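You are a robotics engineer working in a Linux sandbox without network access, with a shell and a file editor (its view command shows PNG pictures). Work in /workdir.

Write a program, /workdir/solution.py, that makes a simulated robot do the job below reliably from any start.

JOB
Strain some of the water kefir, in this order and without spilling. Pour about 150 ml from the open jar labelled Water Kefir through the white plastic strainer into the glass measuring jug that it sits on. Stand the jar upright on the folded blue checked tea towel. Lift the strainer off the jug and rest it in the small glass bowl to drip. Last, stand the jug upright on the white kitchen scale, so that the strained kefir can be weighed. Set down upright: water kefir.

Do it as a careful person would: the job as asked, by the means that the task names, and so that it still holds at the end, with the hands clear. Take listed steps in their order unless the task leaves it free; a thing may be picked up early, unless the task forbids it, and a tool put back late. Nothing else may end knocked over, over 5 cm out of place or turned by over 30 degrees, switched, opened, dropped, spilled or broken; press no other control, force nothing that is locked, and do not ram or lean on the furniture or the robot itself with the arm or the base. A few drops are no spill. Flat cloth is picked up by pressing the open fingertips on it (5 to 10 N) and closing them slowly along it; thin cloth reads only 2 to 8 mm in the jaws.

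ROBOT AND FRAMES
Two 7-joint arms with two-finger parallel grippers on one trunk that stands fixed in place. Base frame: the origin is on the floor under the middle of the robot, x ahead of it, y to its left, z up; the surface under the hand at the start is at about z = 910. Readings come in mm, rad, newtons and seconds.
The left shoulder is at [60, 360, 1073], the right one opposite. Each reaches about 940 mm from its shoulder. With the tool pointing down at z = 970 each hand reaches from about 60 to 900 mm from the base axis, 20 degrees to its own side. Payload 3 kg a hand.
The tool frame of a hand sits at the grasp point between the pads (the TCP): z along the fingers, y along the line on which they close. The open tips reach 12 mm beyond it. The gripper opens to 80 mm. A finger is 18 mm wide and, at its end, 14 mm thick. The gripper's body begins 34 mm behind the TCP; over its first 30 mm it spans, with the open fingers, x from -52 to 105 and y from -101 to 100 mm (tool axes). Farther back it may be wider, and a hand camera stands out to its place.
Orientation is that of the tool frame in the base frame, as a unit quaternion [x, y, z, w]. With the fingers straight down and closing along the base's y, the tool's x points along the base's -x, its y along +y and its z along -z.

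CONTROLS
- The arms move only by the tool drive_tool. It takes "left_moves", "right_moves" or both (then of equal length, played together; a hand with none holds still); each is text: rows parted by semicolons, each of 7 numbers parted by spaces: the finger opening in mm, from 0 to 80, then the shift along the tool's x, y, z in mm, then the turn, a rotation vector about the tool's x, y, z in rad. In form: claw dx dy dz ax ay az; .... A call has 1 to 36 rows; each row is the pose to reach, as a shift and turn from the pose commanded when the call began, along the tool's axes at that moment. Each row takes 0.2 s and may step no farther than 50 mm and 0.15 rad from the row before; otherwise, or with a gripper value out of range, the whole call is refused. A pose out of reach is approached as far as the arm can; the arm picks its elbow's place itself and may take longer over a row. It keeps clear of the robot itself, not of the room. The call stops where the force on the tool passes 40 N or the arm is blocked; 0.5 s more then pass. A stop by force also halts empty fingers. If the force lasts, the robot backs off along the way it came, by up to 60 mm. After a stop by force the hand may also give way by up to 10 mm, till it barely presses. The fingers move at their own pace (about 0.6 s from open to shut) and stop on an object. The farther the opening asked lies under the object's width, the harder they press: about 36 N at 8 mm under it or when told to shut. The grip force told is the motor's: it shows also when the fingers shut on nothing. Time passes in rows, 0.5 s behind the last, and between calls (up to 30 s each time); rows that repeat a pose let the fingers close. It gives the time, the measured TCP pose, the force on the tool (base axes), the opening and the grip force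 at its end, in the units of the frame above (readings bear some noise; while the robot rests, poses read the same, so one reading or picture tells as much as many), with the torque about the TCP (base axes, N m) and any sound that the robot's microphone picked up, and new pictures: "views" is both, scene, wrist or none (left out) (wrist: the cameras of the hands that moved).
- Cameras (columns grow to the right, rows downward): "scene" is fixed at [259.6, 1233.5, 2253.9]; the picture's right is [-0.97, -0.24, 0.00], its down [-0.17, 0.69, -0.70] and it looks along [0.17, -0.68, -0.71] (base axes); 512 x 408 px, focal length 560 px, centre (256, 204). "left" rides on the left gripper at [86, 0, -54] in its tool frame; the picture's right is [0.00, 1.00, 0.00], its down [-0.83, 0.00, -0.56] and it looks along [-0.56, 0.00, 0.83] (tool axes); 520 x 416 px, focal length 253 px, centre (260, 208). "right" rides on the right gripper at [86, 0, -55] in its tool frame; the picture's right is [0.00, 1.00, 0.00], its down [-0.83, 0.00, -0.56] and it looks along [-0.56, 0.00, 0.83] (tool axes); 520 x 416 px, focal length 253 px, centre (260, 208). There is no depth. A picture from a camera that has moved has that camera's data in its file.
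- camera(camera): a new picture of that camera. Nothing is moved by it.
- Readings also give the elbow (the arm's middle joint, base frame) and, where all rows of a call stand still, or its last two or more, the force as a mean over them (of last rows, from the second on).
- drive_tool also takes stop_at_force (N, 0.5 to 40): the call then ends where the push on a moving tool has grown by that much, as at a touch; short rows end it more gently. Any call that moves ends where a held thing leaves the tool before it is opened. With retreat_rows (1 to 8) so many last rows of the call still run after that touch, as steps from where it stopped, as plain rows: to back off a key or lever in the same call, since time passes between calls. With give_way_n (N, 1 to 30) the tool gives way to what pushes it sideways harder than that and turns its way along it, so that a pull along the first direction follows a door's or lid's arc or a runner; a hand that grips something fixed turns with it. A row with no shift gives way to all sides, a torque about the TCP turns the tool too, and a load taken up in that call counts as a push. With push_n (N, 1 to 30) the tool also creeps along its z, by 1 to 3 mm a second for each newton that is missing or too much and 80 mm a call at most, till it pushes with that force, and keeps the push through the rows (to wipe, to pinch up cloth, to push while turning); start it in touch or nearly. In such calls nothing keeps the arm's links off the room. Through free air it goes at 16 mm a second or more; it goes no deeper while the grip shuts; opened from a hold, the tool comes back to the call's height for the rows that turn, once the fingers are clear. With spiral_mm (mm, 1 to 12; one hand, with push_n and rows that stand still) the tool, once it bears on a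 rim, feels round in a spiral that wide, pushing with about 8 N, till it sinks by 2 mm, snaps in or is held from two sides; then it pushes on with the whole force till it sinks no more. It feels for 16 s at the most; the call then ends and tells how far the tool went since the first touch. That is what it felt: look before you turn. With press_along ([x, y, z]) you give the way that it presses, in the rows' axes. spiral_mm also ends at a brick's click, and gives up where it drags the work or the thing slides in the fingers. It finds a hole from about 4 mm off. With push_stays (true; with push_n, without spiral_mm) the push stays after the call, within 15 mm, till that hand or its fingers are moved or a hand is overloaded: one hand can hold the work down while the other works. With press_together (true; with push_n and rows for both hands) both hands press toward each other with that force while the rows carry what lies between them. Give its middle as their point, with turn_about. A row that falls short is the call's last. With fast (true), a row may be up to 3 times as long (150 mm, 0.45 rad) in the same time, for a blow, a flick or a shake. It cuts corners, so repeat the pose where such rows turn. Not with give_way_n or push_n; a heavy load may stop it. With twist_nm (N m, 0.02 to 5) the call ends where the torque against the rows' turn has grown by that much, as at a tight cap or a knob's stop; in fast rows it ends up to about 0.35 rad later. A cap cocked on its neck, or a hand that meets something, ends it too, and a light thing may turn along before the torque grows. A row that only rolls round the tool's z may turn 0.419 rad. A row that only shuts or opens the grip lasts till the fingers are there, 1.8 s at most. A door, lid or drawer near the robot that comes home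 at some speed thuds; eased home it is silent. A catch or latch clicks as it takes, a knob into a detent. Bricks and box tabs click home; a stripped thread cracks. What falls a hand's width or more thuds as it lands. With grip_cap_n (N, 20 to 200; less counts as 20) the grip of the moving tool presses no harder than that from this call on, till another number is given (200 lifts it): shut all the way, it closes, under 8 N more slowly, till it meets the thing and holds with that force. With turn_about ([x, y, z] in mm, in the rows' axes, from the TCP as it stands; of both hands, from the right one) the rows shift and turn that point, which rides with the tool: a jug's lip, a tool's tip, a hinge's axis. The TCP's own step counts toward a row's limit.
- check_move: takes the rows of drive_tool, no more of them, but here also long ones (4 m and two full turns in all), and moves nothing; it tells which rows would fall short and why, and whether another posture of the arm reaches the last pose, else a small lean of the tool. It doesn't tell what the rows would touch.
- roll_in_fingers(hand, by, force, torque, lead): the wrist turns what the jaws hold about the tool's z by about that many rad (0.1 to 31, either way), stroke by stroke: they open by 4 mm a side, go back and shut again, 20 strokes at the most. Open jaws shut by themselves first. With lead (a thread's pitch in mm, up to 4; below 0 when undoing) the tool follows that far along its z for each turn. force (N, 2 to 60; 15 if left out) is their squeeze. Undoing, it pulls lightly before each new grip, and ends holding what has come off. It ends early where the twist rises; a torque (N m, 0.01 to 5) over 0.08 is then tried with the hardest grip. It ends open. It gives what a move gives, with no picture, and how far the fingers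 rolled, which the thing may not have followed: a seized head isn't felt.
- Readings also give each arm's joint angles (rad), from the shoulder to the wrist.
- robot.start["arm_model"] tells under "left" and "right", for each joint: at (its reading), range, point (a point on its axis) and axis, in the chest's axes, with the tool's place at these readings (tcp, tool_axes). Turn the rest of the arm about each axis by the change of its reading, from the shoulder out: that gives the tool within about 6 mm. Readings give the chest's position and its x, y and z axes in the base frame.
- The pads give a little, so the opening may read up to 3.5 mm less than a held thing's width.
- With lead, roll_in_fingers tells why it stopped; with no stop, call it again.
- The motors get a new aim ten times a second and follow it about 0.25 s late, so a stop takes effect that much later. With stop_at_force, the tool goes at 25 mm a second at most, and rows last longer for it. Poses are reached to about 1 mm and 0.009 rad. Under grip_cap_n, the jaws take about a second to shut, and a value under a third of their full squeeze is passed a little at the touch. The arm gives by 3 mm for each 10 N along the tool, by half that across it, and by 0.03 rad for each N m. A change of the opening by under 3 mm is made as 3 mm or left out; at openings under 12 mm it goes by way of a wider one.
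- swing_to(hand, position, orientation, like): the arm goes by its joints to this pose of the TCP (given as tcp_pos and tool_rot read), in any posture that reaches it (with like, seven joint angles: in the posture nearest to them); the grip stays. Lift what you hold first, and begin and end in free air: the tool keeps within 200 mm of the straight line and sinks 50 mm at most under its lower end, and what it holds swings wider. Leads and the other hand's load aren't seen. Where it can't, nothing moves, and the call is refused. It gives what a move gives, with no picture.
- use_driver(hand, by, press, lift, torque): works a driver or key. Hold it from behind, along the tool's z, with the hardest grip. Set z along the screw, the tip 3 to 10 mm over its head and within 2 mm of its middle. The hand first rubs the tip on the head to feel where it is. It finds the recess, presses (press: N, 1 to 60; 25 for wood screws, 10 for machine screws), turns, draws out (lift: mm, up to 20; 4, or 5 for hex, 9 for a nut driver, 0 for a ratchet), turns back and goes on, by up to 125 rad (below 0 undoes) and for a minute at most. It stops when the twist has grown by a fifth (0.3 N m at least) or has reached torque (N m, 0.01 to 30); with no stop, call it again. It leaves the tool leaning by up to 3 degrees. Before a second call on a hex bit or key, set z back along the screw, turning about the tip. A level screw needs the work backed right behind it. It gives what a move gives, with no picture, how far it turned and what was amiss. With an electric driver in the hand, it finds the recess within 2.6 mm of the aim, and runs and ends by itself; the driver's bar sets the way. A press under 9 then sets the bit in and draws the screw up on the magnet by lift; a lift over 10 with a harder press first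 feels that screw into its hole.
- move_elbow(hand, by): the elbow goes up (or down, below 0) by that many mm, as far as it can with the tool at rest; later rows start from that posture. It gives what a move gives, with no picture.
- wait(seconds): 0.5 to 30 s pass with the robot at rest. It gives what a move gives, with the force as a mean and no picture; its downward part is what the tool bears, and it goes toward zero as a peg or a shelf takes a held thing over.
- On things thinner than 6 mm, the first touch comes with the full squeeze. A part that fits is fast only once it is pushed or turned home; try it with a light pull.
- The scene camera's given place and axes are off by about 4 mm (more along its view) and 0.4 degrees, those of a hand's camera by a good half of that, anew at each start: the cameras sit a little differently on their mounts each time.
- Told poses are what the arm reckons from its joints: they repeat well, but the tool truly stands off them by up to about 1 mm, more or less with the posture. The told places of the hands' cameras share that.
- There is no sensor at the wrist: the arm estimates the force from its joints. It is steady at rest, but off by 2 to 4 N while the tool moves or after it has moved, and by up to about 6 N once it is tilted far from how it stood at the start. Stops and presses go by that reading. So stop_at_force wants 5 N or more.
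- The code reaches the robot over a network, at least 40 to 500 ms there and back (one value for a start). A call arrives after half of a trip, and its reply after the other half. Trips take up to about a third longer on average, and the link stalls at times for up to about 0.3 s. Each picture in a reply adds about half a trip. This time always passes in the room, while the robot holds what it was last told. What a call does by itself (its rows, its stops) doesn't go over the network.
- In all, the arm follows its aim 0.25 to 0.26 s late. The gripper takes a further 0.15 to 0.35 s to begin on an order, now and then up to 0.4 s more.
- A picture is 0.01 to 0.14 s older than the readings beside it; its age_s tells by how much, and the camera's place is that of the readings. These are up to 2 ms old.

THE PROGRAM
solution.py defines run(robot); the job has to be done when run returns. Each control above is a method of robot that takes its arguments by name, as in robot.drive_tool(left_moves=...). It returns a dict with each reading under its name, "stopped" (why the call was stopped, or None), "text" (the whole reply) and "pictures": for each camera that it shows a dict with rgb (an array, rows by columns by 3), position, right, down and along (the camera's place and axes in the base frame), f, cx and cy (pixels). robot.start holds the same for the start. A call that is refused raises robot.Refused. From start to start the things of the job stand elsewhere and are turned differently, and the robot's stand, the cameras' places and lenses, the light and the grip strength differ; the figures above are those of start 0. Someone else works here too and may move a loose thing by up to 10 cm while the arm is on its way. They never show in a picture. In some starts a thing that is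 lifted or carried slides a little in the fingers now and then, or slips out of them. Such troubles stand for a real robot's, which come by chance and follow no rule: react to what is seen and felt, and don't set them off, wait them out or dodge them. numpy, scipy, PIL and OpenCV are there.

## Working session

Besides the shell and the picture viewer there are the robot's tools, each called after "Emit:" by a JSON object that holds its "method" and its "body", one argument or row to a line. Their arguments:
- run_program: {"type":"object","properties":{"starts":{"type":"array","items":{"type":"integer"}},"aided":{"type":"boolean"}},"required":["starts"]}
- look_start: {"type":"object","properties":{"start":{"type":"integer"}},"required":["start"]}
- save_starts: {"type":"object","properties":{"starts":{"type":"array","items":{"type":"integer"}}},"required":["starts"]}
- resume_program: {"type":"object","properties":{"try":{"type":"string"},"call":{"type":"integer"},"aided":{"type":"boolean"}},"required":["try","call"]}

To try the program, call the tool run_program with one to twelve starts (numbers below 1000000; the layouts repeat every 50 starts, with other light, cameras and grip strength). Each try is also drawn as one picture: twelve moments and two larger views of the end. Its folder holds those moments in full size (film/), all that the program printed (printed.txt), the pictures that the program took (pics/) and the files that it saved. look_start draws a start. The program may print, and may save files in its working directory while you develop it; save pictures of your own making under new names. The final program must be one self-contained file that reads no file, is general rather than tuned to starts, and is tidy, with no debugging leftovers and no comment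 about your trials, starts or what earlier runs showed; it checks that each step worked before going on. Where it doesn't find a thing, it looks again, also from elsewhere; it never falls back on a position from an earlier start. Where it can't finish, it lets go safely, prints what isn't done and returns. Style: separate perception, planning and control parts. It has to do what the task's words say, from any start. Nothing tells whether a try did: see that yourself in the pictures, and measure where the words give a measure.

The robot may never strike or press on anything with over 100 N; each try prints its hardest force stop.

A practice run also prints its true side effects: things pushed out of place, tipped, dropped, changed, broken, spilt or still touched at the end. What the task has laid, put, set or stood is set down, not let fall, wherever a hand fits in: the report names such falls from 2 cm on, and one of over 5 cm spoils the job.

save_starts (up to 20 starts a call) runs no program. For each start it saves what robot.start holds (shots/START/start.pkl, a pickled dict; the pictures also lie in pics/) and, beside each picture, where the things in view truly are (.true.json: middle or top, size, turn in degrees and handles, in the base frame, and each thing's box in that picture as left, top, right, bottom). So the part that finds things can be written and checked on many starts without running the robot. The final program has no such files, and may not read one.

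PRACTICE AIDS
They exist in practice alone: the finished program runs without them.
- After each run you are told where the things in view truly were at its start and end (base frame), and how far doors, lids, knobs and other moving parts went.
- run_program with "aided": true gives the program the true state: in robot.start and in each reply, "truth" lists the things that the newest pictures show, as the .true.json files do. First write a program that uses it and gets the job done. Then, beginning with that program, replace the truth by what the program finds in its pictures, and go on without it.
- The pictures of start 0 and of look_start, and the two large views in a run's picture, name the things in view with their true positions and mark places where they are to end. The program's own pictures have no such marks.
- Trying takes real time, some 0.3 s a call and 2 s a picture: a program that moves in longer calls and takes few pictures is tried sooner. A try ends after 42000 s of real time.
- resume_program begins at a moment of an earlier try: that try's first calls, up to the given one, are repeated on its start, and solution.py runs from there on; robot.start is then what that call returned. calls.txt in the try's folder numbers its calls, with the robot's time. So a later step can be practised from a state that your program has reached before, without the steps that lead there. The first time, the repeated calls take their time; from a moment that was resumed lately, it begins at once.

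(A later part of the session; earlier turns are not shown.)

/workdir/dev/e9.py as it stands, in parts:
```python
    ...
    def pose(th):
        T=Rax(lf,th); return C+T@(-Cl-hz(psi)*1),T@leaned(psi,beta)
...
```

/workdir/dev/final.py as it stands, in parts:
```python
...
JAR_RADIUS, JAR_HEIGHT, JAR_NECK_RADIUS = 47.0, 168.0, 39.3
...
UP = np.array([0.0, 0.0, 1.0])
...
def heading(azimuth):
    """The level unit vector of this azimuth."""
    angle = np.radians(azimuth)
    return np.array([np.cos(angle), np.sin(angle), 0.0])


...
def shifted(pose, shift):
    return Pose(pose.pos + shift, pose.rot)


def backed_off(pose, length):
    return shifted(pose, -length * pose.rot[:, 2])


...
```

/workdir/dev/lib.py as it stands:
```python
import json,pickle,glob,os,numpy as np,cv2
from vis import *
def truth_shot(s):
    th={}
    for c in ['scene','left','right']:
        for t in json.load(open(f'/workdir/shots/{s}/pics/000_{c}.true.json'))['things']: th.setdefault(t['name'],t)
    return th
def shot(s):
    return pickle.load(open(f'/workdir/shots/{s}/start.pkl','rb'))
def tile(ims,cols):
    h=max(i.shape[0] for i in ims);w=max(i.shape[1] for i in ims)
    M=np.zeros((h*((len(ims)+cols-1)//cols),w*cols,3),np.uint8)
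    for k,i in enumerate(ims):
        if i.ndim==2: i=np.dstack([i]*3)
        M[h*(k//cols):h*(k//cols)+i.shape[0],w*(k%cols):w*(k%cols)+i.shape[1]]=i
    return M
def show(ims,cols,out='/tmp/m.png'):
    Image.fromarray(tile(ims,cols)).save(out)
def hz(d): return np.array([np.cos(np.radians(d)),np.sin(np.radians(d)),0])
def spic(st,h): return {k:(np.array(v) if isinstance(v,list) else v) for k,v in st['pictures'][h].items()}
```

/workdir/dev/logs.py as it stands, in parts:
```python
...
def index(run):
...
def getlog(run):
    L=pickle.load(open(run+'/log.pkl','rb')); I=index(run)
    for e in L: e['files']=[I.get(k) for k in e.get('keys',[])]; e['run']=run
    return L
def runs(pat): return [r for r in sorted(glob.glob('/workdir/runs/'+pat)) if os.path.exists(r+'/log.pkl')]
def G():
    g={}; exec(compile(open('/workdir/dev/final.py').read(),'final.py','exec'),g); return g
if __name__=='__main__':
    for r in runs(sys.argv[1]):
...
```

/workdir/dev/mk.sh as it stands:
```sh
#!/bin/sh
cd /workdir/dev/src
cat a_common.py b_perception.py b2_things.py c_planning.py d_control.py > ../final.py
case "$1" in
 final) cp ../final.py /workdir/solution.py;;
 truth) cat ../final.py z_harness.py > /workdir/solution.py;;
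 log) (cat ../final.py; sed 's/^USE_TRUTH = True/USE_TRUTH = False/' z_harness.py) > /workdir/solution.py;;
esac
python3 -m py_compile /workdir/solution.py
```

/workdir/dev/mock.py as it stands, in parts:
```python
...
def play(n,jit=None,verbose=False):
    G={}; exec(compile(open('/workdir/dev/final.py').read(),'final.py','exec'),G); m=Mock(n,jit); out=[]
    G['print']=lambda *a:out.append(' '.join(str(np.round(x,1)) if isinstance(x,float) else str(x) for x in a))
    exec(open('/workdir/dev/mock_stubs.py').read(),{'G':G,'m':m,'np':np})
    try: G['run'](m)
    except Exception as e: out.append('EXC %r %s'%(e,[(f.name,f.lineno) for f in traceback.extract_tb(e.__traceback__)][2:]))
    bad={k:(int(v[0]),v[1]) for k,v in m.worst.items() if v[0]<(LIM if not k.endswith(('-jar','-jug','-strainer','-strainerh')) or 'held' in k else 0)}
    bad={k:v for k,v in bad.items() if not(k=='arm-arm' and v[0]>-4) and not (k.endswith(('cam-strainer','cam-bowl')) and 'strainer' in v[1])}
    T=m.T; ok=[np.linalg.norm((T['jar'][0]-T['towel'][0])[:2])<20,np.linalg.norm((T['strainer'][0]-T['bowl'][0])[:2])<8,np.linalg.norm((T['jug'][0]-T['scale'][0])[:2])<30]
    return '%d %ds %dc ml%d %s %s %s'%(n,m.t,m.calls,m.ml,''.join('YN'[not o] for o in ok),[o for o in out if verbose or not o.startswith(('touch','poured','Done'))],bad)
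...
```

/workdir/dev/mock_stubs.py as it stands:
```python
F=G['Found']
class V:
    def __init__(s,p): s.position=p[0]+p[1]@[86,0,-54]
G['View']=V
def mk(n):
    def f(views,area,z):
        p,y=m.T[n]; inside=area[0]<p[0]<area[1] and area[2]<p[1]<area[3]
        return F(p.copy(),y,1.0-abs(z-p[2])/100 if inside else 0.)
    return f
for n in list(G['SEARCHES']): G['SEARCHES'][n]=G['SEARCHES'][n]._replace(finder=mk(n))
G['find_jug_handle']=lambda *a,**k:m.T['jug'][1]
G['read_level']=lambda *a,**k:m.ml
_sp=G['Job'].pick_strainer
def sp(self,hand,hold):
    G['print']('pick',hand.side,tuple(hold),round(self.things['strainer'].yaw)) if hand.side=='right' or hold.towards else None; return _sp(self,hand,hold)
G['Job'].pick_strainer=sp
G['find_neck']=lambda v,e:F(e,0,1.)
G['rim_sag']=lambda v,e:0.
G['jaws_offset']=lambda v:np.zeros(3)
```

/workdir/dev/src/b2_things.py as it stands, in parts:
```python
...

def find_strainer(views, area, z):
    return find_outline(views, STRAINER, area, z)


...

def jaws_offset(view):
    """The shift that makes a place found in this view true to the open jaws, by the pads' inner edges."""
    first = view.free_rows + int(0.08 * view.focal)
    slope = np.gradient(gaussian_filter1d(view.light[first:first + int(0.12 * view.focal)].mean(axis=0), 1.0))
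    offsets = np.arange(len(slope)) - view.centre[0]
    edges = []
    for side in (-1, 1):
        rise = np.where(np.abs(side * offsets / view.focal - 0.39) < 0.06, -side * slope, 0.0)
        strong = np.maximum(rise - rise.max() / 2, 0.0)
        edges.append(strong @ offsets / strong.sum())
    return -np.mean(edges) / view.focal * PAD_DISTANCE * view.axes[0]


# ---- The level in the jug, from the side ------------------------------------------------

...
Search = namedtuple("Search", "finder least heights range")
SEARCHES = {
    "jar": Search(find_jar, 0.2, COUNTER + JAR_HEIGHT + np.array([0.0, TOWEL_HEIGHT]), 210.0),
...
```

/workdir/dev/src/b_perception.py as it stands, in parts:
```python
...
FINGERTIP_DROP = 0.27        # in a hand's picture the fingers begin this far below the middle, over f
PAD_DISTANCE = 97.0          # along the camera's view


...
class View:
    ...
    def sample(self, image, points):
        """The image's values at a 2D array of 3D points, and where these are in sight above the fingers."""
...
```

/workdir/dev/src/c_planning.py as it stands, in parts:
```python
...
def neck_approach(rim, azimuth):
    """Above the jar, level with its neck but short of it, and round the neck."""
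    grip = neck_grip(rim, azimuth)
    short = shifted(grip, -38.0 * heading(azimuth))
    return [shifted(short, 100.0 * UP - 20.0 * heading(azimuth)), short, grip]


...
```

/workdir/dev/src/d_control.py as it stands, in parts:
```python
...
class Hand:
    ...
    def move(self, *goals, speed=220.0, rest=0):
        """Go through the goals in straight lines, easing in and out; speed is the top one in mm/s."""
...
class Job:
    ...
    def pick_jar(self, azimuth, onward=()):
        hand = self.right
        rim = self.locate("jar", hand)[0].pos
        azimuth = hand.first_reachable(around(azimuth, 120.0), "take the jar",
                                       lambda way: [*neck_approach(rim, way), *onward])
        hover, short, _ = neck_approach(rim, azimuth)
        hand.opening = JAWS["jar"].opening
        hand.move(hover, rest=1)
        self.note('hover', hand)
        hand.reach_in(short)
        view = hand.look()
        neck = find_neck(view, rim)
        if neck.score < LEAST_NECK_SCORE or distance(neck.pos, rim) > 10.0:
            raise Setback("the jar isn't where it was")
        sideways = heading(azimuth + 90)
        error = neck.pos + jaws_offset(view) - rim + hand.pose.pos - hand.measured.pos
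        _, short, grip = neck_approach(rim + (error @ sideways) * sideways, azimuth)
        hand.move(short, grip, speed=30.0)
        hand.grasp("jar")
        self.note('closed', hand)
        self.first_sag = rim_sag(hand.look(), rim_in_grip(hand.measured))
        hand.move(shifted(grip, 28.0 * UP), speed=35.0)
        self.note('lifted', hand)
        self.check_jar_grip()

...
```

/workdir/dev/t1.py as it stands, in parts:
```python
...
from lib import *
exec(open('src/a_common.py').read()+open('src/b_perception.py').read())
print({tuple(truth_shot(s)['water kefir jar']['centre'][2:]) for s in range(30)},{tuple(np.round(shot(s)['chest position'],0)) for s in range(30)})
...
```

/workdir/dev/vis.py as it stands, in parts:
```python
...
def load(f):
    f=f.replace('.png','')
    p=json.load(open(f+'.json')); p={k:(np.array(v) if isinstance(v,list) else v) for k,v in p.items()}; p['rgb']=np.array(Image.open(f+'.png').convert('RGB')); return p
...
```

View /tmp/m.png

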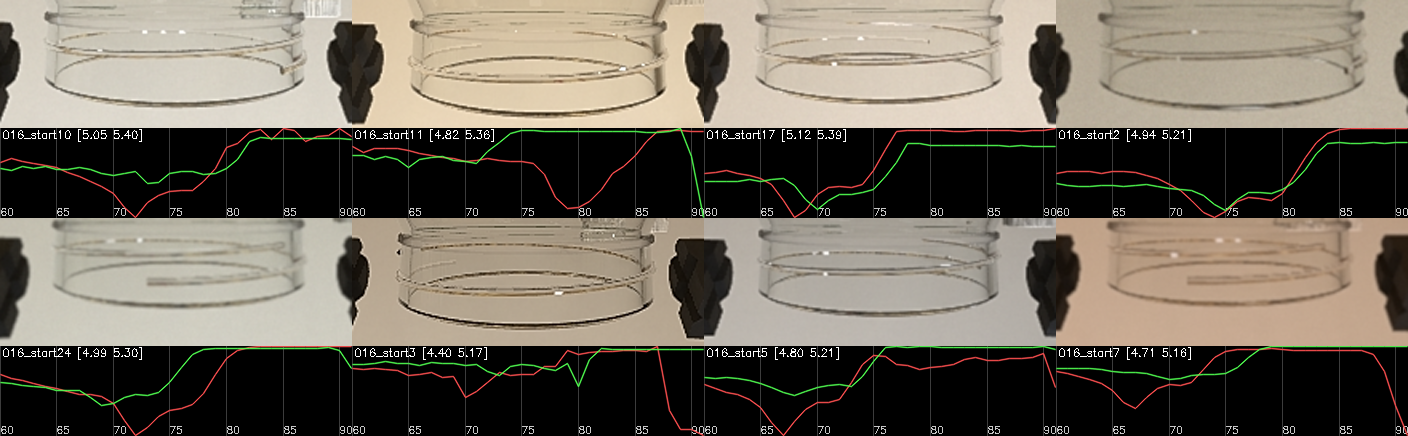

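```bash
cd /workdir/dev; python3 - <<'EOF'
p='src/b2_things.py'; s=open(p).read()
old=s[s.index('def jaws_offset'):s.index('# ---- The level in the jug')]
s=s.replace(old,'''def middle_between_edges(view, centre, across, heights, outside):
    """How far along `across` from centre lies the middle of two upright edges that are a neck's width apart.

    outside is 1 where it is lighter beyond the edges and -1 where it is darker.
    """
    edges = []
    for side in (-1.0, 1.0):
        offsets = side * np.arange(34.0, 46.0, 0.2)
        points = centre + heights[:, None, None] * UP + offsets[:, None] * across
        rise = outside * gaussian_filter1d(np.median(view.sample(view.light, points)[0], axis=0), 2.0, order=1)
        edges.append(offsets[np.argmax(rise)])
    return np.mean(edges)


def neck_off_centre(view, rim, tool):
    """How far the neck lies along the tool's y from the middle of the open pads, both in one picture."""
    across = tool.rot[:, 1]
    neck = middle_between_edges(view, rim, across, np.arange(-18.0, -2.0, 0.5), 1.0)
    pads = middle_between_edges(view, tool.pos, across, np.arange(-4.0, 4.0, 0.5), -1.0)
    return (rim - tool.pos) @ across + neck - pads


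''')
open(p,'w').write(s)
p='src/b_perception.py'; s=open(p).read()
s=s.replace("PAD_DISTANCE = 97.0          # along the camera's view\n","")
open(p,'w').write(s)
p='src/d_control.py'; s=open(p).read()
old=s[s.index("        sideways = heading(azimuth + 90)"):s.index("        hand.move(short, grip, speed=30.0)")]
s=s.replace(old,'''        lag = hand.pose.pos - hand.measured.pos
        across = short.rot[:, 1]
        correction = lag + (neck_off_centre(view, neck.pos, hand.measured) - lag @ across) * across
        short, grip = shifted(short, correction), shifted(grip, correction)
''').replace("hover, short, _ = neck_approach(rim, azimuth)","hover, short, grip = neck_approach(rim, azimuth)")
open(p,'w').write(s)
p='mock_stubs.py'; s=open(p).read()
s=s.replace("G['jaws_offset']=lambda v:np.zeros(3)","G['neck_off_centre']=lambda *a:0.")
open(p,'w').write(s)
EOF
./mk.sh truth; cat > t11.py <<'EOF'
from logs import *
from lib import *
g=G(); V=lambda f:g['View'](load(f)); np.set_printoptions(precision=1,suppress=True)
for r in [x for p in sys.argv[1:] for x in runs(p)]:
    L=getlog(r)
    for i,e in enumerate(L):
        if e['call']=='neck' and e['by']=='pick_jar' and e['truth']:
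            c=next((x for x in L[i:] if x.get('what')=='closed'),None)
            if not c or not c['truth']: continue
            v=V(e['files'][0]); f=g['find_neck'](v,e['expected']); p,R=e['hand']; A=np.array([np.cross(R[:,1],[0,0,1]),R[:,1],[0,0,1]]); p2,R2=c['hand']
            o=g['neck_off_centre'](v,f.pos,g['Pose'](p,R))
            print(r[14:],'moved',(A@(np.array(c['truth']['centre'])-e['truth'][0]))[:2],'seat',(A@(np.array(c['truth']['centre'])-p2)-[1,0,-79.5])[::2],'off %.1f applied %.1f'%(o,A[1]@(p2-p)),'cam',R.T@(v.position-p),'fit',A@(f.pos-e['truth'][0])-[0,0,84],c['w'])
EOF
python3 t11.py '016*'
```

```text
016_start10 moved [0. 0.] seat [-1.4 -0.7] off -0.0 applied 0.2 cam [ 86.1  -0.5 -55.6] fit [-3.2 -1.7 -0.2] 78.5
016_start11 moved [ 4.1 -0.2] seat [3.8 1.4] off 1.4 applied 1.6 cam [ 86.2  -0.7 -55.6] fit [0.8 1.  1.1] 79.4
016_start11 moved [-0.3 -1. ] seat [-1.9 -0.9] off 1.1 applied 0.5 cam [ 86.3  -0.5 -55.5] fit [-0.2  0.7  0.5] 79.0
016_start11 moved [4. 0.] seat [4.8 0.8] off 0.3 applied 1.4 cam [ 86.   -1.2 -55.3] fit [-0.2  0.5  0.4] 79.4
016_start17 moved [ 3.  -0.5] seat [ 5.  -0.5] off -0.3 applied 0.5 cam [ 84.6   0.6 -53.8] fit [3.9 0.2 0.9] 78.4
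016_start2 moved [0. 0.] seat [ 0.1 -1. ] off 1.6 applied -0.4 cam [ 84.6   0.9 -54.4] fit [-6.4  1.3  0.9] 78.1
016_start24 moved [4.1 0.4] seat [ 5.1 -2.1] off -1.1 applied -0.5 cam [ 85.9   1.3 -55.3] fit [4.2 3.  1. ] 78.2
016_start3 moved [ 1.  -0.2] seat [-0.8  0.4] off 0.7 applied 1.4 cam [ 85.9  -0.8 -55.2] fit [-1.5 -3.8 -0.5] 79.0
016_start5 moved [4.1 0.3] seat [ 7.8 -1.2] off 0.1 applied 0.3 cam [ 86.4   0.9 -56.3] fit [2.6 0.8 1.2] 77.7
016_start5 moved [ 9.  -0.4] seat [ 9.  -0.4] off -0.7 applied 0.3 cam [ 85.9   0.9 -55.9] fit [3.9 0.5 1.5] 78.1
016_start7 moved [ 1.  -0.2] seat [ 1.9 -1.7] off -1.1 applied 0.1 cam [ 84.6  -1.3 -54.9] fit [ 4.4 -2.7 -0.8] 78.8
```

```bash
cd /workdir/dev; python3 - <<'EOF'
p='src/b2_things.py'; s=open(p).read()
s=s.replace("middle_between_edges(view, tool.pos, across, np.arange(-4.0, 4.0, 0.5), -1.0)","middle_between_edges(view, backed_off(tool, -9.0).pos, across, np.arange(0.0, 8.0, 0.5), -1.0)")
s=s.replace("np.arange(34.0, 46.0, 0.2)","np.arange(34.0, 47.0, 0.2)")
open(p,'w').write(s)
EOF
./mk.sh truth; python3 t11.py '016*' | cut -d' ' -f1-20 | sed 's/cam.*//'; cat > t13.py <<'EOF'
from logs import *
from lib import *
g=G(); V=lambda f:g['View'](load(f))
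for r in runs('016*'):
    e=[e for e in getlog(r) if e['call']=='neck' and e['by']=='pick_jar'][0]; v=V(e['files'][0]); p,R=e['hand']; f=g['find_neck'](v,e['expected']); o=[]
    for c,hs,sg in((p+9*R[:,2],np.arange(0,8,.5),-1),(f.pos,np.arange(-18,-2,.5),1)):
      for side in(-1,1):
        off=side*np.arange(34,47,.2); pts=c+hs[:,None,None]*g['UP']+off[:,None]*R[:,1]
        rise=sg*g['gaussian_filter1d'](np.median(v.sample(v.light,pts)[0],axis=0),2.,order=1); o.append('%.1f(%.3f)'%(off[rise.argmax()],rise.max()))
    print(r[14:],*o)
EOF
python3 t13.py
```

```text
016_start10 moved [0. 0.] seat [-1.4 -0.7] off 0.1 applied 0.2 
016_start11 moved [ 4.1 -0.2] seat [3.8 1.4] off 1.3 applied 1.6 
016_start11 moved [-0.3 -1. ] seat [-1.9 -0.9] off 1.0 applied 0.5 
016_start11 moved [4. 0.] seat [4.8 0.8] off 0.2 applied 1.4 
016_start17 moved [ 3.  -0.5] seat [ 5.  -0.5] off -0.5 applied 0.5 
016_start2 moved [0. 0.] seat [ 0.1 -1. ] off 1.7 applied -0.4 
016_start24 moved [4.1 0.4] seat [ 5.1 -2.1] off -1.1 applied -0.5 
016_start3 moved [ 1.  -0.2] seat [-0.8  0.4] off 1.8 applied 1.4 
016_start5 moved [4.1 0.3] seat [ 7.8 -1.2] off 0.1 applied 0.3 
016_start5 moved [ 9.  -0.4] seat [ 9.  -0.4] off -0.8 applied 0.3 
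016_start7 moved [ 1.  -0.2] seat [ 1.9 -1.7] off -0.9 applied 0.1 
016_start10 -39.6(0.256) 37.6(0.246) -37.8(0.013) 37.8(0.023)
016_start11 -37.0(0.236) 39.0(0.262) -40.8(0.016) 40.4(0.043)
016_start17 -36.6(0.231) 37.2(0.253) -39.0(0.019) 37.8(0.022)
016_start2 -39.2(0.214) 40.6(0.231) -38.2(0.015) 41.8(0.013)
016_start24 -35.8(0.209) 41.8(0.213) -39.8(0.011) 40.0(0.018)
016_start3 -40.8(0.290) 34.4(0.283) -37.4(0.024) 37.6(0.032)
016_start5 -36.4(0.231) 38.0(0.246) -38.2(0.015) 38.0(0.024)
016_start7 -39.2(0.218) 34.6(0.194) -40.6(0.009) 38.4(0.027)
```

```bash
cd /workdir/dev; python3 - <<'EOF'
p='src/b2_things.py'; s=open(p).read()
s=s.replace("def middle_between_edges(view, centre, across, heights, outside):","def middle_between_edges(view, centre, across, heights, reach, outside):")
s=s.replace("side * np.arange(34.0, 47.0, 0.2)","side * (JAR_NECK_RADIUS + np.arange(-reach, reach, 0.2))")
s=s.replace("np.arange(-18.0, -2.0, 0.5), 1.0)","np.arange(-18.0, -2.0, 0.5), 4.0, 1.0)").replace("np.arange(0.0, 8.0, 0.5), -1.0)","np.arange(0.0, 8.0, 0.5), 8.0, -1.0)")
open(p,'w').write(s)
EOF
./mk.sh truth; cat > ev.py <<'EOF'
from logs import *
from lib import *
from multiprocessing import Pool
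from collections import defaultdict
g=G(); V=lambda f:g['View'](load(f))
HALF={'jar':84,'bowl':30,'jug':48,'strainer':17,'towel':9,'scale':9}
def one(e):
    S=g['SEARCHES'][e['call']]; g['SEARCHES'][e['call']]=S._replace(least=-9)
    r=g['find'](e['call'],[V(f) for f in e['files']],e['area'],e['heights']); g['SEARCHES'][e['call']]=S
    tr=e['truth']; d=r.pos-tr[0]-[0,0,HALF[e['call']]]; per={'towel':90,'jar':1e-3,'bowl':1e-3}.get(e['call'],360)
    return e,d,(r.yaw-tr[1]+per/2)%per-per/2,r.score
if __name__=='__main__':
    names=sys.argv[1].split(','); E=[e for p in sys.argv[2:] for r in runs(p) for e in getlog(r) if e['call'] in HALF and (e['call'] in names or names==['all']) and e['truth'] and all(e['files']) and e['files']]
    R=defaultdict(list)
    with Pool(2) as P:
        for e,d,y,sc in P.imap(one,E): R[e['call'],e['by']].append((np.hypot(*d[:2]),d,y,sc,e))
    for k in sorted(R):
        a=R[k]; D=np.array([x[1] for x in a]); n=np.array([x[0] for x in a]); sc=np.array([x[3] for x in a]); y=np.array([x[2] for x in a])
        print(*k,len(a),'bias',np.round(np.median(D,0)[:2],1),'err %.1f/%.1f'%(np.median(n),n.max()),'yaw %.0f..%.0f'%(y.min(),y.max()),'score %.2f/%.2f'%(sc.min(),np.median(sc)),'badz',int((np.abs(D[:,2])>8).sum()),[(x[4]['run'][14:].replace('start',''),int(x[4]['t']),int(x[0])) for x in a if x[0]>(9 if k[1]!='survey' else 15)][:6])
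EOF
export OMP_NUM_THREADS=1; time python3 ev.py all '015*' '016*'
```

```text
bowl locate 11 bias [-0.   0.4] err 1.6/4.0 yaw -0..0 score 0.61/0.93 badz 0 []
bowl survey 11 bias [-1.9  0.4] err 3.1/5.5 yaw -0..0 score 0.27/0.38 badz 0 []
bowl watch 11 bias [-0.4 -8.2] err 9.2/12.0 yaw -0..0 score 0.04/0.19 badz 0 [('016_10', 232, 12), ('016_11', 305, 9), ('016_2', 315, 10), ('016_24', 207, 11), ('016_3', 202, 11), ('016_7', 219, 9)]
jar locate 26 bias [-0.6  0.7] err 2.6/339.6 yaw -0..0 score 0.04/0.70 badz 1 [('016_11', 100, 339)]
jar survey 11 bias [3.5 2.2] err 3.8/496.2 yaw -0..0 score 0.17/0.41 badz 0 [('015_0', 24, 280), ('016_24', 26, 350), ('016_3', 25, 199), ('016_5', 28, 496)]
jug confirm 11 bias [-0.3  1.1] err 1.8/3.1 yaw -2..2 score 0.04/0.14 badz 0 []
jug locate 22 bias [2.5 2.3] err 3.8/9.0 yaw -1..137 score 0.09/0.24 badz 10 [('015_0', 244, 9), ('015_1', 354, 9)]
scale survey 11 bias [ 0.2 -0.2] err 2.4/5.4 yaw -0..1 score 0.70/0.90 badz 0 []
scale watch 11 bias [1.4 0.8] err 2.9/6.9 yaw -1..0 score 0.24/0.31 badz 0 []
strainer confirm 15 bias [-1.1  2.7] err 4.2/7.3 yaw -1..1 score 0.41/0.60 badz 0 []
strainer locate 43 bias [-0.4  2.9] err 4.6/7.0 yaw -1..1 score 0.63/0.78 badz 0 []
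strainer survey 11 bias [-3.3  2.6] err 4.0/9.4 yaw -2..0 score 0.32/0.62 badz 0 []
towel survey 11 bias [0.4 7. ] err 7.5/10.0 yaw -1..1 score 0.88/0.90 badz 0 []
towel watch 11 bias [-0.  14.2] err 15.1/20.7 yaw -3..3 score 0.64/0.64 badz 0 [('015_0', 105, 15), ('015_1', 110, 15), ('015_12', 119, 15), ('016_10', 165, 12), ('016_11', 243, 13), ('016_17', 158, 17)]
real	0m48.603s
user	1m32.003s
sys	0m3.267s
```

```bash
cd /workdir/dev; ls -la . src; cat mk.sh; wc -l src/*
```

```text
.:
total 256
drwxr-xr-x 3 agent agent  4096 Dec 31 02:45 .
drwxr-xr-x 8 agent agent  4096 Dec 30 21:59 ..
-rw-r--r-- 1 agent agent  4459 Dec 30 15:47 base.py
-rw-r--r-- 1 agent agent   657 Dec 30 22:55 disp.py
-rw-r--r-- 1 agent agent  1250 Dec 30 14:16 e1.py
-rw-r--r-- 1 agent agent  1276 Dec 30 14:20 e2.py
-rw-r--r-- 1 agent agent  1954 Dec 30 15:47 e3.py
-rw-r--r-- 1 agent agent  1401 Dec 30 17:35 e4.py
-rw-r--r-- 1 agent agent  2498 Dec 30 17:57 e5.py
-rw-r--r-- 1 agent agent  1922 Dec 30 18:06 e6.py
-rw-r--r-- 1 agent agent  1840 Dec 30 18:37 e7.py
-rw-r--r-- 1 agent agent  2540 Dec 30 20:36 e8.py
-rw-r--r-- 1 agent agent  2094 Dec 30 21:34 e9.py
-rw-r--r-- 1 agent agent  1455 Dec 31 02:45 ev.py
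-rw-r--r-- 1 agent agent 53560 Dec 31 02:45 final.py
-rw-r--r-- 1 agent agent  2230 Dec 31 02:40 fit.py
-rw-r--r-- 1 agent agent     1 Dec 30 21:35 k.txt
-rw-r--r-- 1 agent agent   926 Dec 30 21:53 lev.py
-rw-r--r-- 1 agent agent   922 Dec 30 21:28 lib.py
-rw-r--r-- 1 agent agent  1581 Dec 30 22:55 logs.py
-rw-r--r-- 1 agent agent   765 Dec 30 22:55 lv.py
-rwxr-xr-x 1 agent agent   393 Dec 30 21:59 mk.sh
-rw-r--r-- 1 agent agent   295 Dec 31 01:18 mkx.py
-rw-r--r-- 1 agent agent 10424 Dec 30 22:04 mock.py
-rw-r--r-- 1 agent agent   779 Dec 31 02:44 mock_stubs.py
-rw-r--r-- 1 agent agent   614 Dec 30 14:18 mont.py
-rw-r--r-- 1 agent agent   943 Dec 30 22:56 plot.py
-rw-r--r-- 1 agent agent  1629 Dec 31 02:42 simpour.py
drwxr-xr-x 2 agent agent  4096 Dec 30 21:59 src
-rw-r--r-- 1 agent agent  1191 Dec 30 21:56 t1.py
-rw-r--r-- 1 agent agent   411 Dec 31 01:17 t10.py
-rw-r--r-- 1 agent agent   885 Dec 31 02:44 t11.py
-rw-r--r-- 1 agent agent   641 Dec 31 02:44 t12.py
-rw-r--r-- 1 agent agent   619 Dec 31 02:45 t13.py
-rw-r--r-- 1 agent agent   689 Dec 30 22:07 t2.py
-rw-r--r-- 1 agent agent   431 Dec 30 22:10 t3.py
-rw-r--r-- 1 agent agent   546 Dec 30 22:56 t4.py
-rw-r--r-- 1 agent agent   437 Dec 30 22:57 t5.py
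-rw-r--r-- 1 agent agent  1254 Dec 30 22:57 t6.py
-rw-r--r-- 1 agent agent   509 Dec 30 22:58 t7.py
-rw-r--r-- 1 agent agent   985 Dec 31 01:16 t8.py
-rw-r--r-- 1 agent agent  1018 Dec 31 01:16 t9.py
-rw-r--r-- 1 agent agent  1045 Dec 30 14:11 table.py
-rw-r--r-- 1 agent agent   604 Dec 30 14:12 table2.py
-rw-r--r-- 1 agent agent   362 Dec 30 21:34 variants.txt
-rw-r--r-- 1 agent agent  1515 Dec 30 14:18 vis.py
-rw-r--r-- 1 agent agent   394 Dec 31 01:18 wx.py
-rw-r--r-- 1 agent agent  2798 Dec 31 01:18 x_harness.py

src:
total 72
drwxr-xr-x 2 agent agent  4096 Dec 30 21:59 .
drwxr-xr-x 3 agent agent  4096 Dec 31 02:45 ..
-rw-r--r-- 1 agent agent  2763 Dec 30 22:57 a_common.py
-rw-r--r-- 1 agent agent  6186 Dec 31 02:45 b2_things.py
-rw-r--r-- 1 agent agent  8790 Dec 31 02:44 b_perception.py
-rw-r--r-- 1 agent agent 11985 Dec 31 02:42 c_planning.py
-rw-r--r-- 1 agent agent 23836 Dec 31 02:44 d_control.py
-rw-r--r-- 1 agent agent  2895 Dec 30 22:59 z_harness.py
#!/bin/sh
cd /workdir/dev/src
cat a_common.py b_perception.py b2_things.py c_planning.py d_control.py > ../final.py
case "$1" in
 final) cp ../final.py /workdir/solution.py;;
 truth) cat ../final.py z_harness.py > /workdir/solution.py;;
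 log) (cat ../final.py; sed 's/^USE_TRUTH = True/USE_TRUTH = False/' z_harness.py) > /workdir/solution.py;;
esac
python3 -m py_compile /workdir/solution.py
   81 src/a_common.py
  140 src/b2_things.py
  195 src/b_perception.py
  261 src/c_planning.py
  509 src/d_control.py
   60 src/z_harness.py
 1246 total
```

```bash
cd /workdir/dev; cat src/a_common.py src/b_perception.py
```

```text
"""Strain about 150 ml of water kefir and put the jar, the strainer and the jug in their places.

The jar is wider than the jaws, so the right hand takes it by the neck. To pour, it tips the jar
over the closed fingertips of the left hand, whose camera reads the level in the jug meanwhile.
Lengths are in mm and angles in degrees; a pose is a position and a rotation matrix (base frame).
"""
from collections import namedtuple

import cv2
import numpy as np
from scipy.ndimage import gaussian_filter1d
from scipy.optimize import minimize
from scipy.spatial.transform import Rotation

# ======================================================================================
# The things of the job, and geometry
# ======================================================================================

COUNTER = 910.0
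WORK_AREA = (170.0, 920.0, -620.0, 620.0)          # x from, x to, y from, y to
TARGET_ML = 150.0

JAR_RADIUS, JAR_HEIGHT, JAR_NECK_RADIUS = 47.0, 168.0, 39.3
JUG_RADIUS, JUG_HEIGHT, JUG_HANDLE_REACH = 61.0, 96.0, 108.0
BOWL_RADIUS, BOWL_HEIGHT = 54.0, 59.0
STRAINER_RADIUS, STRAINER_TAB_REACH, STRAINER_REACH = 50.0, 64.0, 167.0
STRAINER_ABOVE_RIM = 7.0                           # its top, over the rim that it rests on
TOWEL_SIDE, TOWEL_HEIGHT = 161.0, 17.0
SCALE_LENGTH, SCALE_WIDTH, SCALE_HEIGHT = 220.0, 170.0, 18.0
PAN_OFFSET = 18.0                                  # from the scale's middle, away from the display

UP = np.array([0.0, 0.0, 1.0])
FINGERS_DOWN = np.diag([-1.0, 1.0, -1.0])

Pose = namedtuple("Pose", "pos rot")
Found = namedtuple("Found", "pos yaw score")       # pos is the middle of the thing's top


def heading(azimuth):
    """The level unit vector of this azimuth."""
    angle = np.radians(azimuth)
    return np.array([np.cos(angle), np.sin(angle), 0.0])


def headings(azimuths):
    return np.array([heading(azimuth) for azimuth in azimuths])


def azimuth_of(vector):
    return float(np.degrees(np.arctan2(vector[1], vector[0])))


def angle_between(first, second):
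    return abs((first - second + 180.0) % 360.0 - 180.0)


def distance(first, second):
    """Distance as seen from above."""
    return float(np.hypot(first[0] - second[0], first[1] - second[1]))


def at_height(point, z):
    return np.array([point[0], point[1], z], float)


def turn(axis, angle):
    return Rotation.from_rotvec(np.asarray(axis, float) * np.radians(angle)).as_matrix()


def leaned(azimuth, lean):
    """Fingers pointing towards azimuth, `lean` off straight down, with the camera behind them."""
    return turn(UP, azimuth) @ turn([0, 1, 0], -lean) @ FINGERS_DOWN


def shifted(pose, shift):
    return Pose(pose.pos + shift, pose.rot)


def backed_off(pose, length):
    return shifted(pose, -length * pose.rot[:, 2])


# ======================================================================================
# Perception
# ======================================================================================

FINGERTIP_DROP = 0.27        # in a hand's picture the fingers begin this far below the middle, over f


def ramp(value, low, high):
    return np.clip((value - low) / (high - low), 0.0, 1.0)


def blur(image, sigma):
    return cv2.GaussianBlur(image, (0, 0), sigma)


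class View:
    """A hand camera's picture, with its colours judged against those of the counter."""

    def __init__(self, picture):
        self.position = np.array(picture["position"], float)
        self.axes = np.array([picture[name] for name in ("right", "down", "along")], float)
        self.focal = picture["f"]
        self.centre = np.array([picture["cx"], picture["cy"]], float) - 0.5
        self.free_rows = int(self.centre[1] + FINGERTIP_DROP * self.focal)
        rgb = np.asarray(picture["rgb"], np.float32)[..., :3]
        self.light = np.log(rgb.mean(axis=2) + 8)
        red, green, blue = np.moveaxis(np.log(blur(rgb, 0.7) + 8), 2, 0)
        self.amber = red - (green + blue) / 2
        self.green = green - (red + blue) / 2
        cool = (blue - red)[:self.free_rows]
        counter = cool <= np.percentile(cool, 60)
        cool = blue - red - np.percentile(cool, 30)
        bright = blue - np.median(blue[:self.free_rows][counter])
        self.blue = ramp(cool, 0.95, 1.15)
        self.pale = ramp(cool, 0.30, 0.50)
        self.white = self.pale * ramp(bright, 0.2, 0.5) * (1 - self.blue)

    def pixels(self, points):
        local = (np.asarray(points, np.float32) - self.position) @ self.axes.T
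        depth = np.maximum(local[..., 2:], 1.0)
        return (self.centre + self.focal * local[..., :2] / depth).astype(np.float32)

    def sample(self, image, points):
        """The image's values at a 2D array of 3D points, and where these are in sight above the fingers."""
        column, row = np.moveaxis(self.pixels(points), -1, 0)
        seen = (column >= 0) & (column <= image.shape[1] - 1) & (row >= 0)
        seen &= row <= self.free_rows - 1
        values = cv2.remap(image, column, row, cv2.INTER_LINEAR, borderMode=cv2.BORDER_REPLICATE)
        return values, seen


class Plan:
    """A level grid of points at one height, onto which pictures are rectified."""

    def __init__(self, area, z, cell, margin=0.0):
        self.cell = cell
        x = np.arange(area[0] - margin, area[1] + margin, cell)
        y = np.arange(area[2] - margin, area[3] + margin, cell)
        self.points = np.stack(np.broadcast_arrays(x[None, :], y[:, None], z), -1).astype(np.float32)

    def best(self, scores):
        """The point with the highest score, where `scores` leaves out an even border."""
        border = (np.array(self.points.shape[:2]) - scores.shape) // 2
        index = np.unravel_index(np.argmax(scores), scores.shape)
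        return self.points[tuple(border + index)].astype(float), float(scores[index])


def area_around(point, reach):
    return point[0] - reach, point[0] + reach, point[1] - reach, point[1] + reach


def polish(score, start, steps):
    """Climb to the nearest peak of score(parameters)."""
    start = np.asarray(start, float)
    simplex = np.vstack([start, start + np.diag(steps)])
    result = minimize(lambda guess: -score(guess), start, method="Nelder-Mead",
                      options=dict(initial_simplex=simplex, xatol=0.05, fatol=1e-4, maxfev=250))
    return result.x, -result.fun


# ---- Glass: from above, a rim shows as a dark ring ------------------------------------

Ring = namedtuple("Ring", "radius half_width")
JAR_RIM, BOWL_RIM, JUG_RIM = Ring(38.3, 2.5), Ring(52.0, 5.0), Ring(58.5, 5.0)
SPOKES = headings(np.arange(0, 360, 5.0))


def darkness(inside, on, outside):
    """How clearly `on` is darker than both of its sides, from -0.5 to 1."""
    return np.clip((np.minimum(inside, outside) - on) / 0.25, -0.5, 1.0)


def ring_scores(views, ring, plan):
    reach = int((ring.radius + ring.half_width) / plan.cell) + 2
    shape = np.array(plan.points.shape[:2]) - 2 * reach

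    def window(image, offset):
        column, row = reach + np.round(offset[:2] / plan.cell).astype(int)
        return image[row:row + shape[0], column:column + shape[1]]

    total, weight = np.zeros(shape, np.float32), np.zeros(shape, np.float32)
    for view in views:
        light, seen = view.sample(view.light, plan.points)
        light = blur(light, 0.2 * ring.half_width / plan.cell + 0.2)
        rays = view.position - plan.points
        steep = (seen * (rays[..., 2] / np.linalg.norm(rays, axis=2)) ** 3).astype(np.float32)
        for spoke in SPOKES:
            sides = [window(light, spoke * (ring.radius + k * ring.half_width)) for k in (-1, 0, 1)]
            trust = window(steep, spoke * ring.radius)
            total += trust * darkness(*sides)
            weight += trust
    return total / np.maximum(weight, 0.6 * len(SPOKES) * min(len(views), 2))


def find_ring(views, ring, area, z):
    plan = Plan(area, z, ring.half_width / 2.5, ring.radius + 10)
    rough, score = plan.best(ring_scores(views, ring, plan))
    radii = ring.radius + ring.half_width * np.array([-1.0, 0.0, 1.0])
    dense = headings(np.arange(0, 360, 2.0))

    def fit(guess):
        points = at_height(guess, rough[2]) + (radii + guess[2])[:, None, None] * dense
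        sampled = [view.sample(view.light, points) for view in views]
        return sum(np.mean(darkness(*(light / 2)) * seen.all(axis=0)) for light, seen in sampled)

    best, _ = polish(fit, [rough[0], rough[1], 0.0], [0.8, 0.8, 0.5])
    return Found(at_height(best, rough[2]), 0.0, score)


# ---- White and blue things: their outline is matched at their own height ---------------

def strainer_depth(along, across):
    """How far a point lies inside the strainer's outline (handle along +); negative outside."""
    across = np.abs(across)
    cup = STRAINER_RADIUS - np.hypot(along, across)
    tab = np.minimum.reduce([22 - across, along + STRAINER_TAB_REACH, -along])
    half_width = np.interp(along, [45, 60, 85, 160], [22, 13, 10, 13])
    handle = np.minimum.reduce([half_width - across, STRAINER_REACH - along, along])
    return np.maximum.reduce([cup, tab, handle])


def scale_depth(along, across):
    return np.minimum(SCALE_LENGTH / 2 - np.abs(along), SCALE_WIDTH / 2 - np.abs(across))


def towel_depth(along, across):
    return TOWEL_SIDE / 2 - np.maximum(np.abs(along), np.abs(across))


Outline = namedtuple("Outline", "depth reach band yaws colour")
STRAINER = Outline(strainer_depth, STRAINER_REACH, 10.0, np.arange(0, 360, 6.0), "white")
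SCALE = Outline(scale_depth, 140.0, 20.0, np.arange(0, 180, 6.0), "white")
TOWEL = Outline(towel_depth, 115.0, 20.0, np.arange(0, 90, 6.0), "pale")


def outline_weights(outline, along, across, filled):
    """Weights that sum to +1 inside the outline and to -1 over a band around it."""
    depth = outline.depth(along, across)
    inside = (depth > 0) & (filled | (depth < outline.band))
    around = (depth <= 0) & (depth > -outline.band)
    return (inside / inside.sum() - around / around.sum()).astype(np.float32)


def find_outline(views, outline, area, z, cell=3.0):
    size = np.ceil((outline.reach + outline.band) / cell) * cell
    plan = Plan(area, z, cell, size)
    total, count = 0.0, 0.0
    for view in views:
        colour, seen = view.sample(getattr(view, outline.colour), plan.points)
        total, count = total + colour * seen, count + seen
    evidence = ((total - 0.5 * count) / np.maximum(count, 1)).astype(np.float32)

    x, y = np.meshgrid(*[np.arange(-size, size + cell / 2, cell)] * 2)
    matches = []
    for yaw in outline.yaws:
        cos, sin, _ = heading(yaw)
        weights = outline_weights(outline, x * cos + y * sin, y * cos - x * sin, outline is not STRAINER)
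        matches.append((*plan.best(cv2.matchTemplate(evidence, weights, cv2.TM_CCORR)), yaw))
    rough, _, yaw = max(matches, key=lambda match: match[1])

    along, across = np.meshgrid(*[np.arange(-size, size, 1.5)] * 2)
    weights = outline_weights(outline, along, across, outline is not STRAINER)
    used = weights != 0
    local = np.stack([along[used], across[used], np.zeros(used.sum())], -1)[None]

    def fit(guess):
        points = at_height(guess, z) + local @ turn(UP, guess[2]).T
        sampled = [view.sample(getattr(view, outline.colour), points) for view in views]
        total = sum((colour - 0.5) * seen for colour, seen in sampled)
        return float((total / np.maximum(sum(seen * 1.0 for _, seen in sampled), 1))[0] @ weights[used])

    best, score = polish(fit, [rough[0], rough[1], yaw], [2.0, 2.0, 2.0])
    return Found(at_height(best, z), float(best[2]), score)
```

```bash
cd /workdir/dev; cat src/b2_things.py
```

```text
# ---- One finder for each thing: views, an area and the height of its top ---------------

def find_jar(views, area, z):
    return find_ring(views, JAR_RIM, area, z)


def find_bowl(views, area, z):
    return find_ring(views, BOWL_RIM, area, z)


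def find_jug(views, area, z):
    jug = find_ring(views, JUG_RIM, area, z)
    return jug._replace(yaw=find_jug_handle(views, jug.pos))


def find_strainer(views, area, z):
    return find_outline(views, STRAINER, area, z)


def find_towel(views, area, z):
    return find_outline(views, TOWEL, area, z)


def find_scale(views, area, z):
    return find_outline(views, SCALE, area, z)


def find_jug_handle(views, centre):
    """The azimuth of the jug's handle, whose thick glass takes the amber out of the counter behind it."""
    azimuths = np.arange(0.0, 360.0, 2.0)
    points = centre - 5.0 * UP + np.arange(74.0, 106.0, 2.0)[:, None, None] * headings(azimuths)
    total, count = 0.0, 0.0
    for view in views:
        amber, seen = view.sample(view.amber, points)
        seen &= view.sample(blur(view.white, 2.0), points)[0] < 0.1
        total, count = total + (np.median(amber[seen]) - amber) * seen, count + seen
    grey = total.sum(axis=0) / np.maximum(count.sum(axis=0), 0.7 * count.sum(axis=0).max())
    return float(azimuths[np.argmax(gaussian_filter1d(grey, 2.5, mode="wrap"))])


# ---- The jar's neck, from the side ------------------------------------------------------

LEAST_NECK_SCORE = 0.3


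def find_neck(view, expected):
    """The jar's rim near this place, seen from just below: the outermost thin dark arc."""
    thin = blur(view.light, 3.0) - blur(view.light, 0.8)
    line, busy = np.clip(thin / 0.1, -1.0, 1.0), np.clip(np.abs(thin) / 0.1, 0.0, 1.0)
    ahead = azimuth_of(expected - view.position)
    axes = turn(UP, ahead)
    arc = expected + JAR_RIM.radius * headings(ahead + np.arange(110.0, 251.0, 2.0))

    def fit(shifts):
        points = arc + (np.atleast_2d(shifts) @ axes.T)[:, None]
        beyond = sum(view.sample(busy, points + up * UP)[0] for up in (3.0, 5.0)) / 2
        return (view.sample(line, points)[0] - beyond).mean(axis=1)

    grid = np.mgrid[-12:13:2.0, -10:10.1:1.0, -16:6:0.5].reshape(3, -1).T
    shift, score = polish(lambda guess: fit(guess)[0], grid[np.argmax(fit(grid))], [1.5, 0.6, 0.4])
    return Found(expected + axes @ shift, 0.0, score)


def rim_sag(view, expected):
    """How far the rim of the held jar lies under its expected place, or None if it can't be made out."""
    neck = find_neck(view, expected)
    if neck.score < LEAST_NECK_SCORE:
        return None
    reach, found = (distance(view.position, centre) - JAR_RIM.radius for centre in (expected, neck.pos))
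    return expected[2] - view.position[2] - (neck.pos[2] - view.position[2]) * reach / found


def middle_between_edges(view, centre, across, heights, reach, outside):
    """How far along `across` from centre lies the middle of two upright edges that are a neck's width apart.

    outside is 1 where it is lighter beyond the edges and -1 where it is darker.
    """
    edges = []
    for side in (-1.0, 1.0):
        offsets = side * (JAR_NECK_RADIUS + np.arange(-reach, reach, 0.2))
        points = centre + heights[:, None, None] * UP + offsets[:, None] * across
        rise = outside * gaussian_filter1d(np.median(view.sample(view.light, points)[0], axis=0), 2.0, order=1)
        edges.append(offsets[np.argmax(rise)])
    return np.mean(edges)


def neck_off_centre(view, rim, tool):
    """How far the neck lies along the tool's y from the middle of the open pads, both in one picture."""
    across = tool.rot[:, 1]
    neck = middle_between_edges(view, rim, across, np.arange(-18.0, -2.0, 0.5), 4.0, 1.0)
    pads = middle_between_edges(view, backed_off(tool, -9.0).pos, across, np.arange(0.0, 8.0, 0.5), 8.0, -1.0)
    return (rim - tool.pos) @ across + neck - pads


# ---- The level in the jug, from the side ------------------------------------------------

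def read_level(view, empty, centre):
    """The millilitres in the jug, against a view of it empty; 0 while there is too little to tell.

    The kefir shows as a band that lacks blue, and the floor under it as a thin dark line.
    """
    step = 0.25
    heights = np.arange(-6.0, 60.0, step)
    sides = headings(azimuth_of(view.position - centre) + np.arange(-30.0, 30.0, 0.6))
    wall = at_height(centre, COUNTER) + heights[:, None, None] * UP + (47.0 + 0.094 * heights)[:, None, None] * sides

    def profile(source, image):
        return np.median(source.sample(image, wall)[0], axis=1)

    light = profile(view, view.light)
    floor = np.argmax(gaussian_filter1d(light, 0.4 / step, order=1) * (np.abs(heights - 9.0) < 9.0))
    lack = (profile(view, view.amber - 0.5 * view.light) - profile(empty, empty.amber - 0.5 * empty.light))
    lack -= np.median(lack[heights > 50.0])
    gain = np.cumsum(lack[floor:] - 0.25)
    if gain.max() - gain[:np.argmax(gain) + 1].min() < 0.5 / step:
        return 0.0
    return max(0.0, 6.76 * step * np.argmax(gain) - 8.0)


# The finder, the least score that counts, the heights at which the thing's top may be (first
# that at the start, then that at the end) and how far above it a close look is taken.
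Search = namedtuple("Search", "finder least heights range")
SEARCHES = {
    "jar": Search(find_jar, 0.2, COUNTER + JAR_HEIGHT + np.array([0.0, TOWEL_HEIGHT]), 210.0),
    "jug": Search(find_jug, 0.15, COUNTER + JUG_HEIGHT + np.array([0.0, SCALE_HEIGHT]), 230.0),
    "strainer": Search(find_strainer, 0.4, COUNTER + STRAINER_ABOVE_RIM + np.array([JUG_HEIGHT, BOWL_HEIGHT]), 260.0),
    "bowl": Search(find_bowl, 0.2, [COUNTER + BOWL_HEIGHT], 270.0),
    "towel": Search(find_towel, 0.4, [COUNTER + TOWEL_HEIGHT], 380.0),
    "scale": Search(find_scale, 0.5, [COUNTER + SCALE_HEIGHT], 380.0),
}


def find(name, views, area, heights=None):
    """The thing's best match at any of these heights, or None."""
    search = SEARCHES[name]
    found = max((search.finder(views, area, z) for z in (search.heights if heights is None else heights)),
                key=lambda match: match.score)
    return found if found.score >= search.least else None
```

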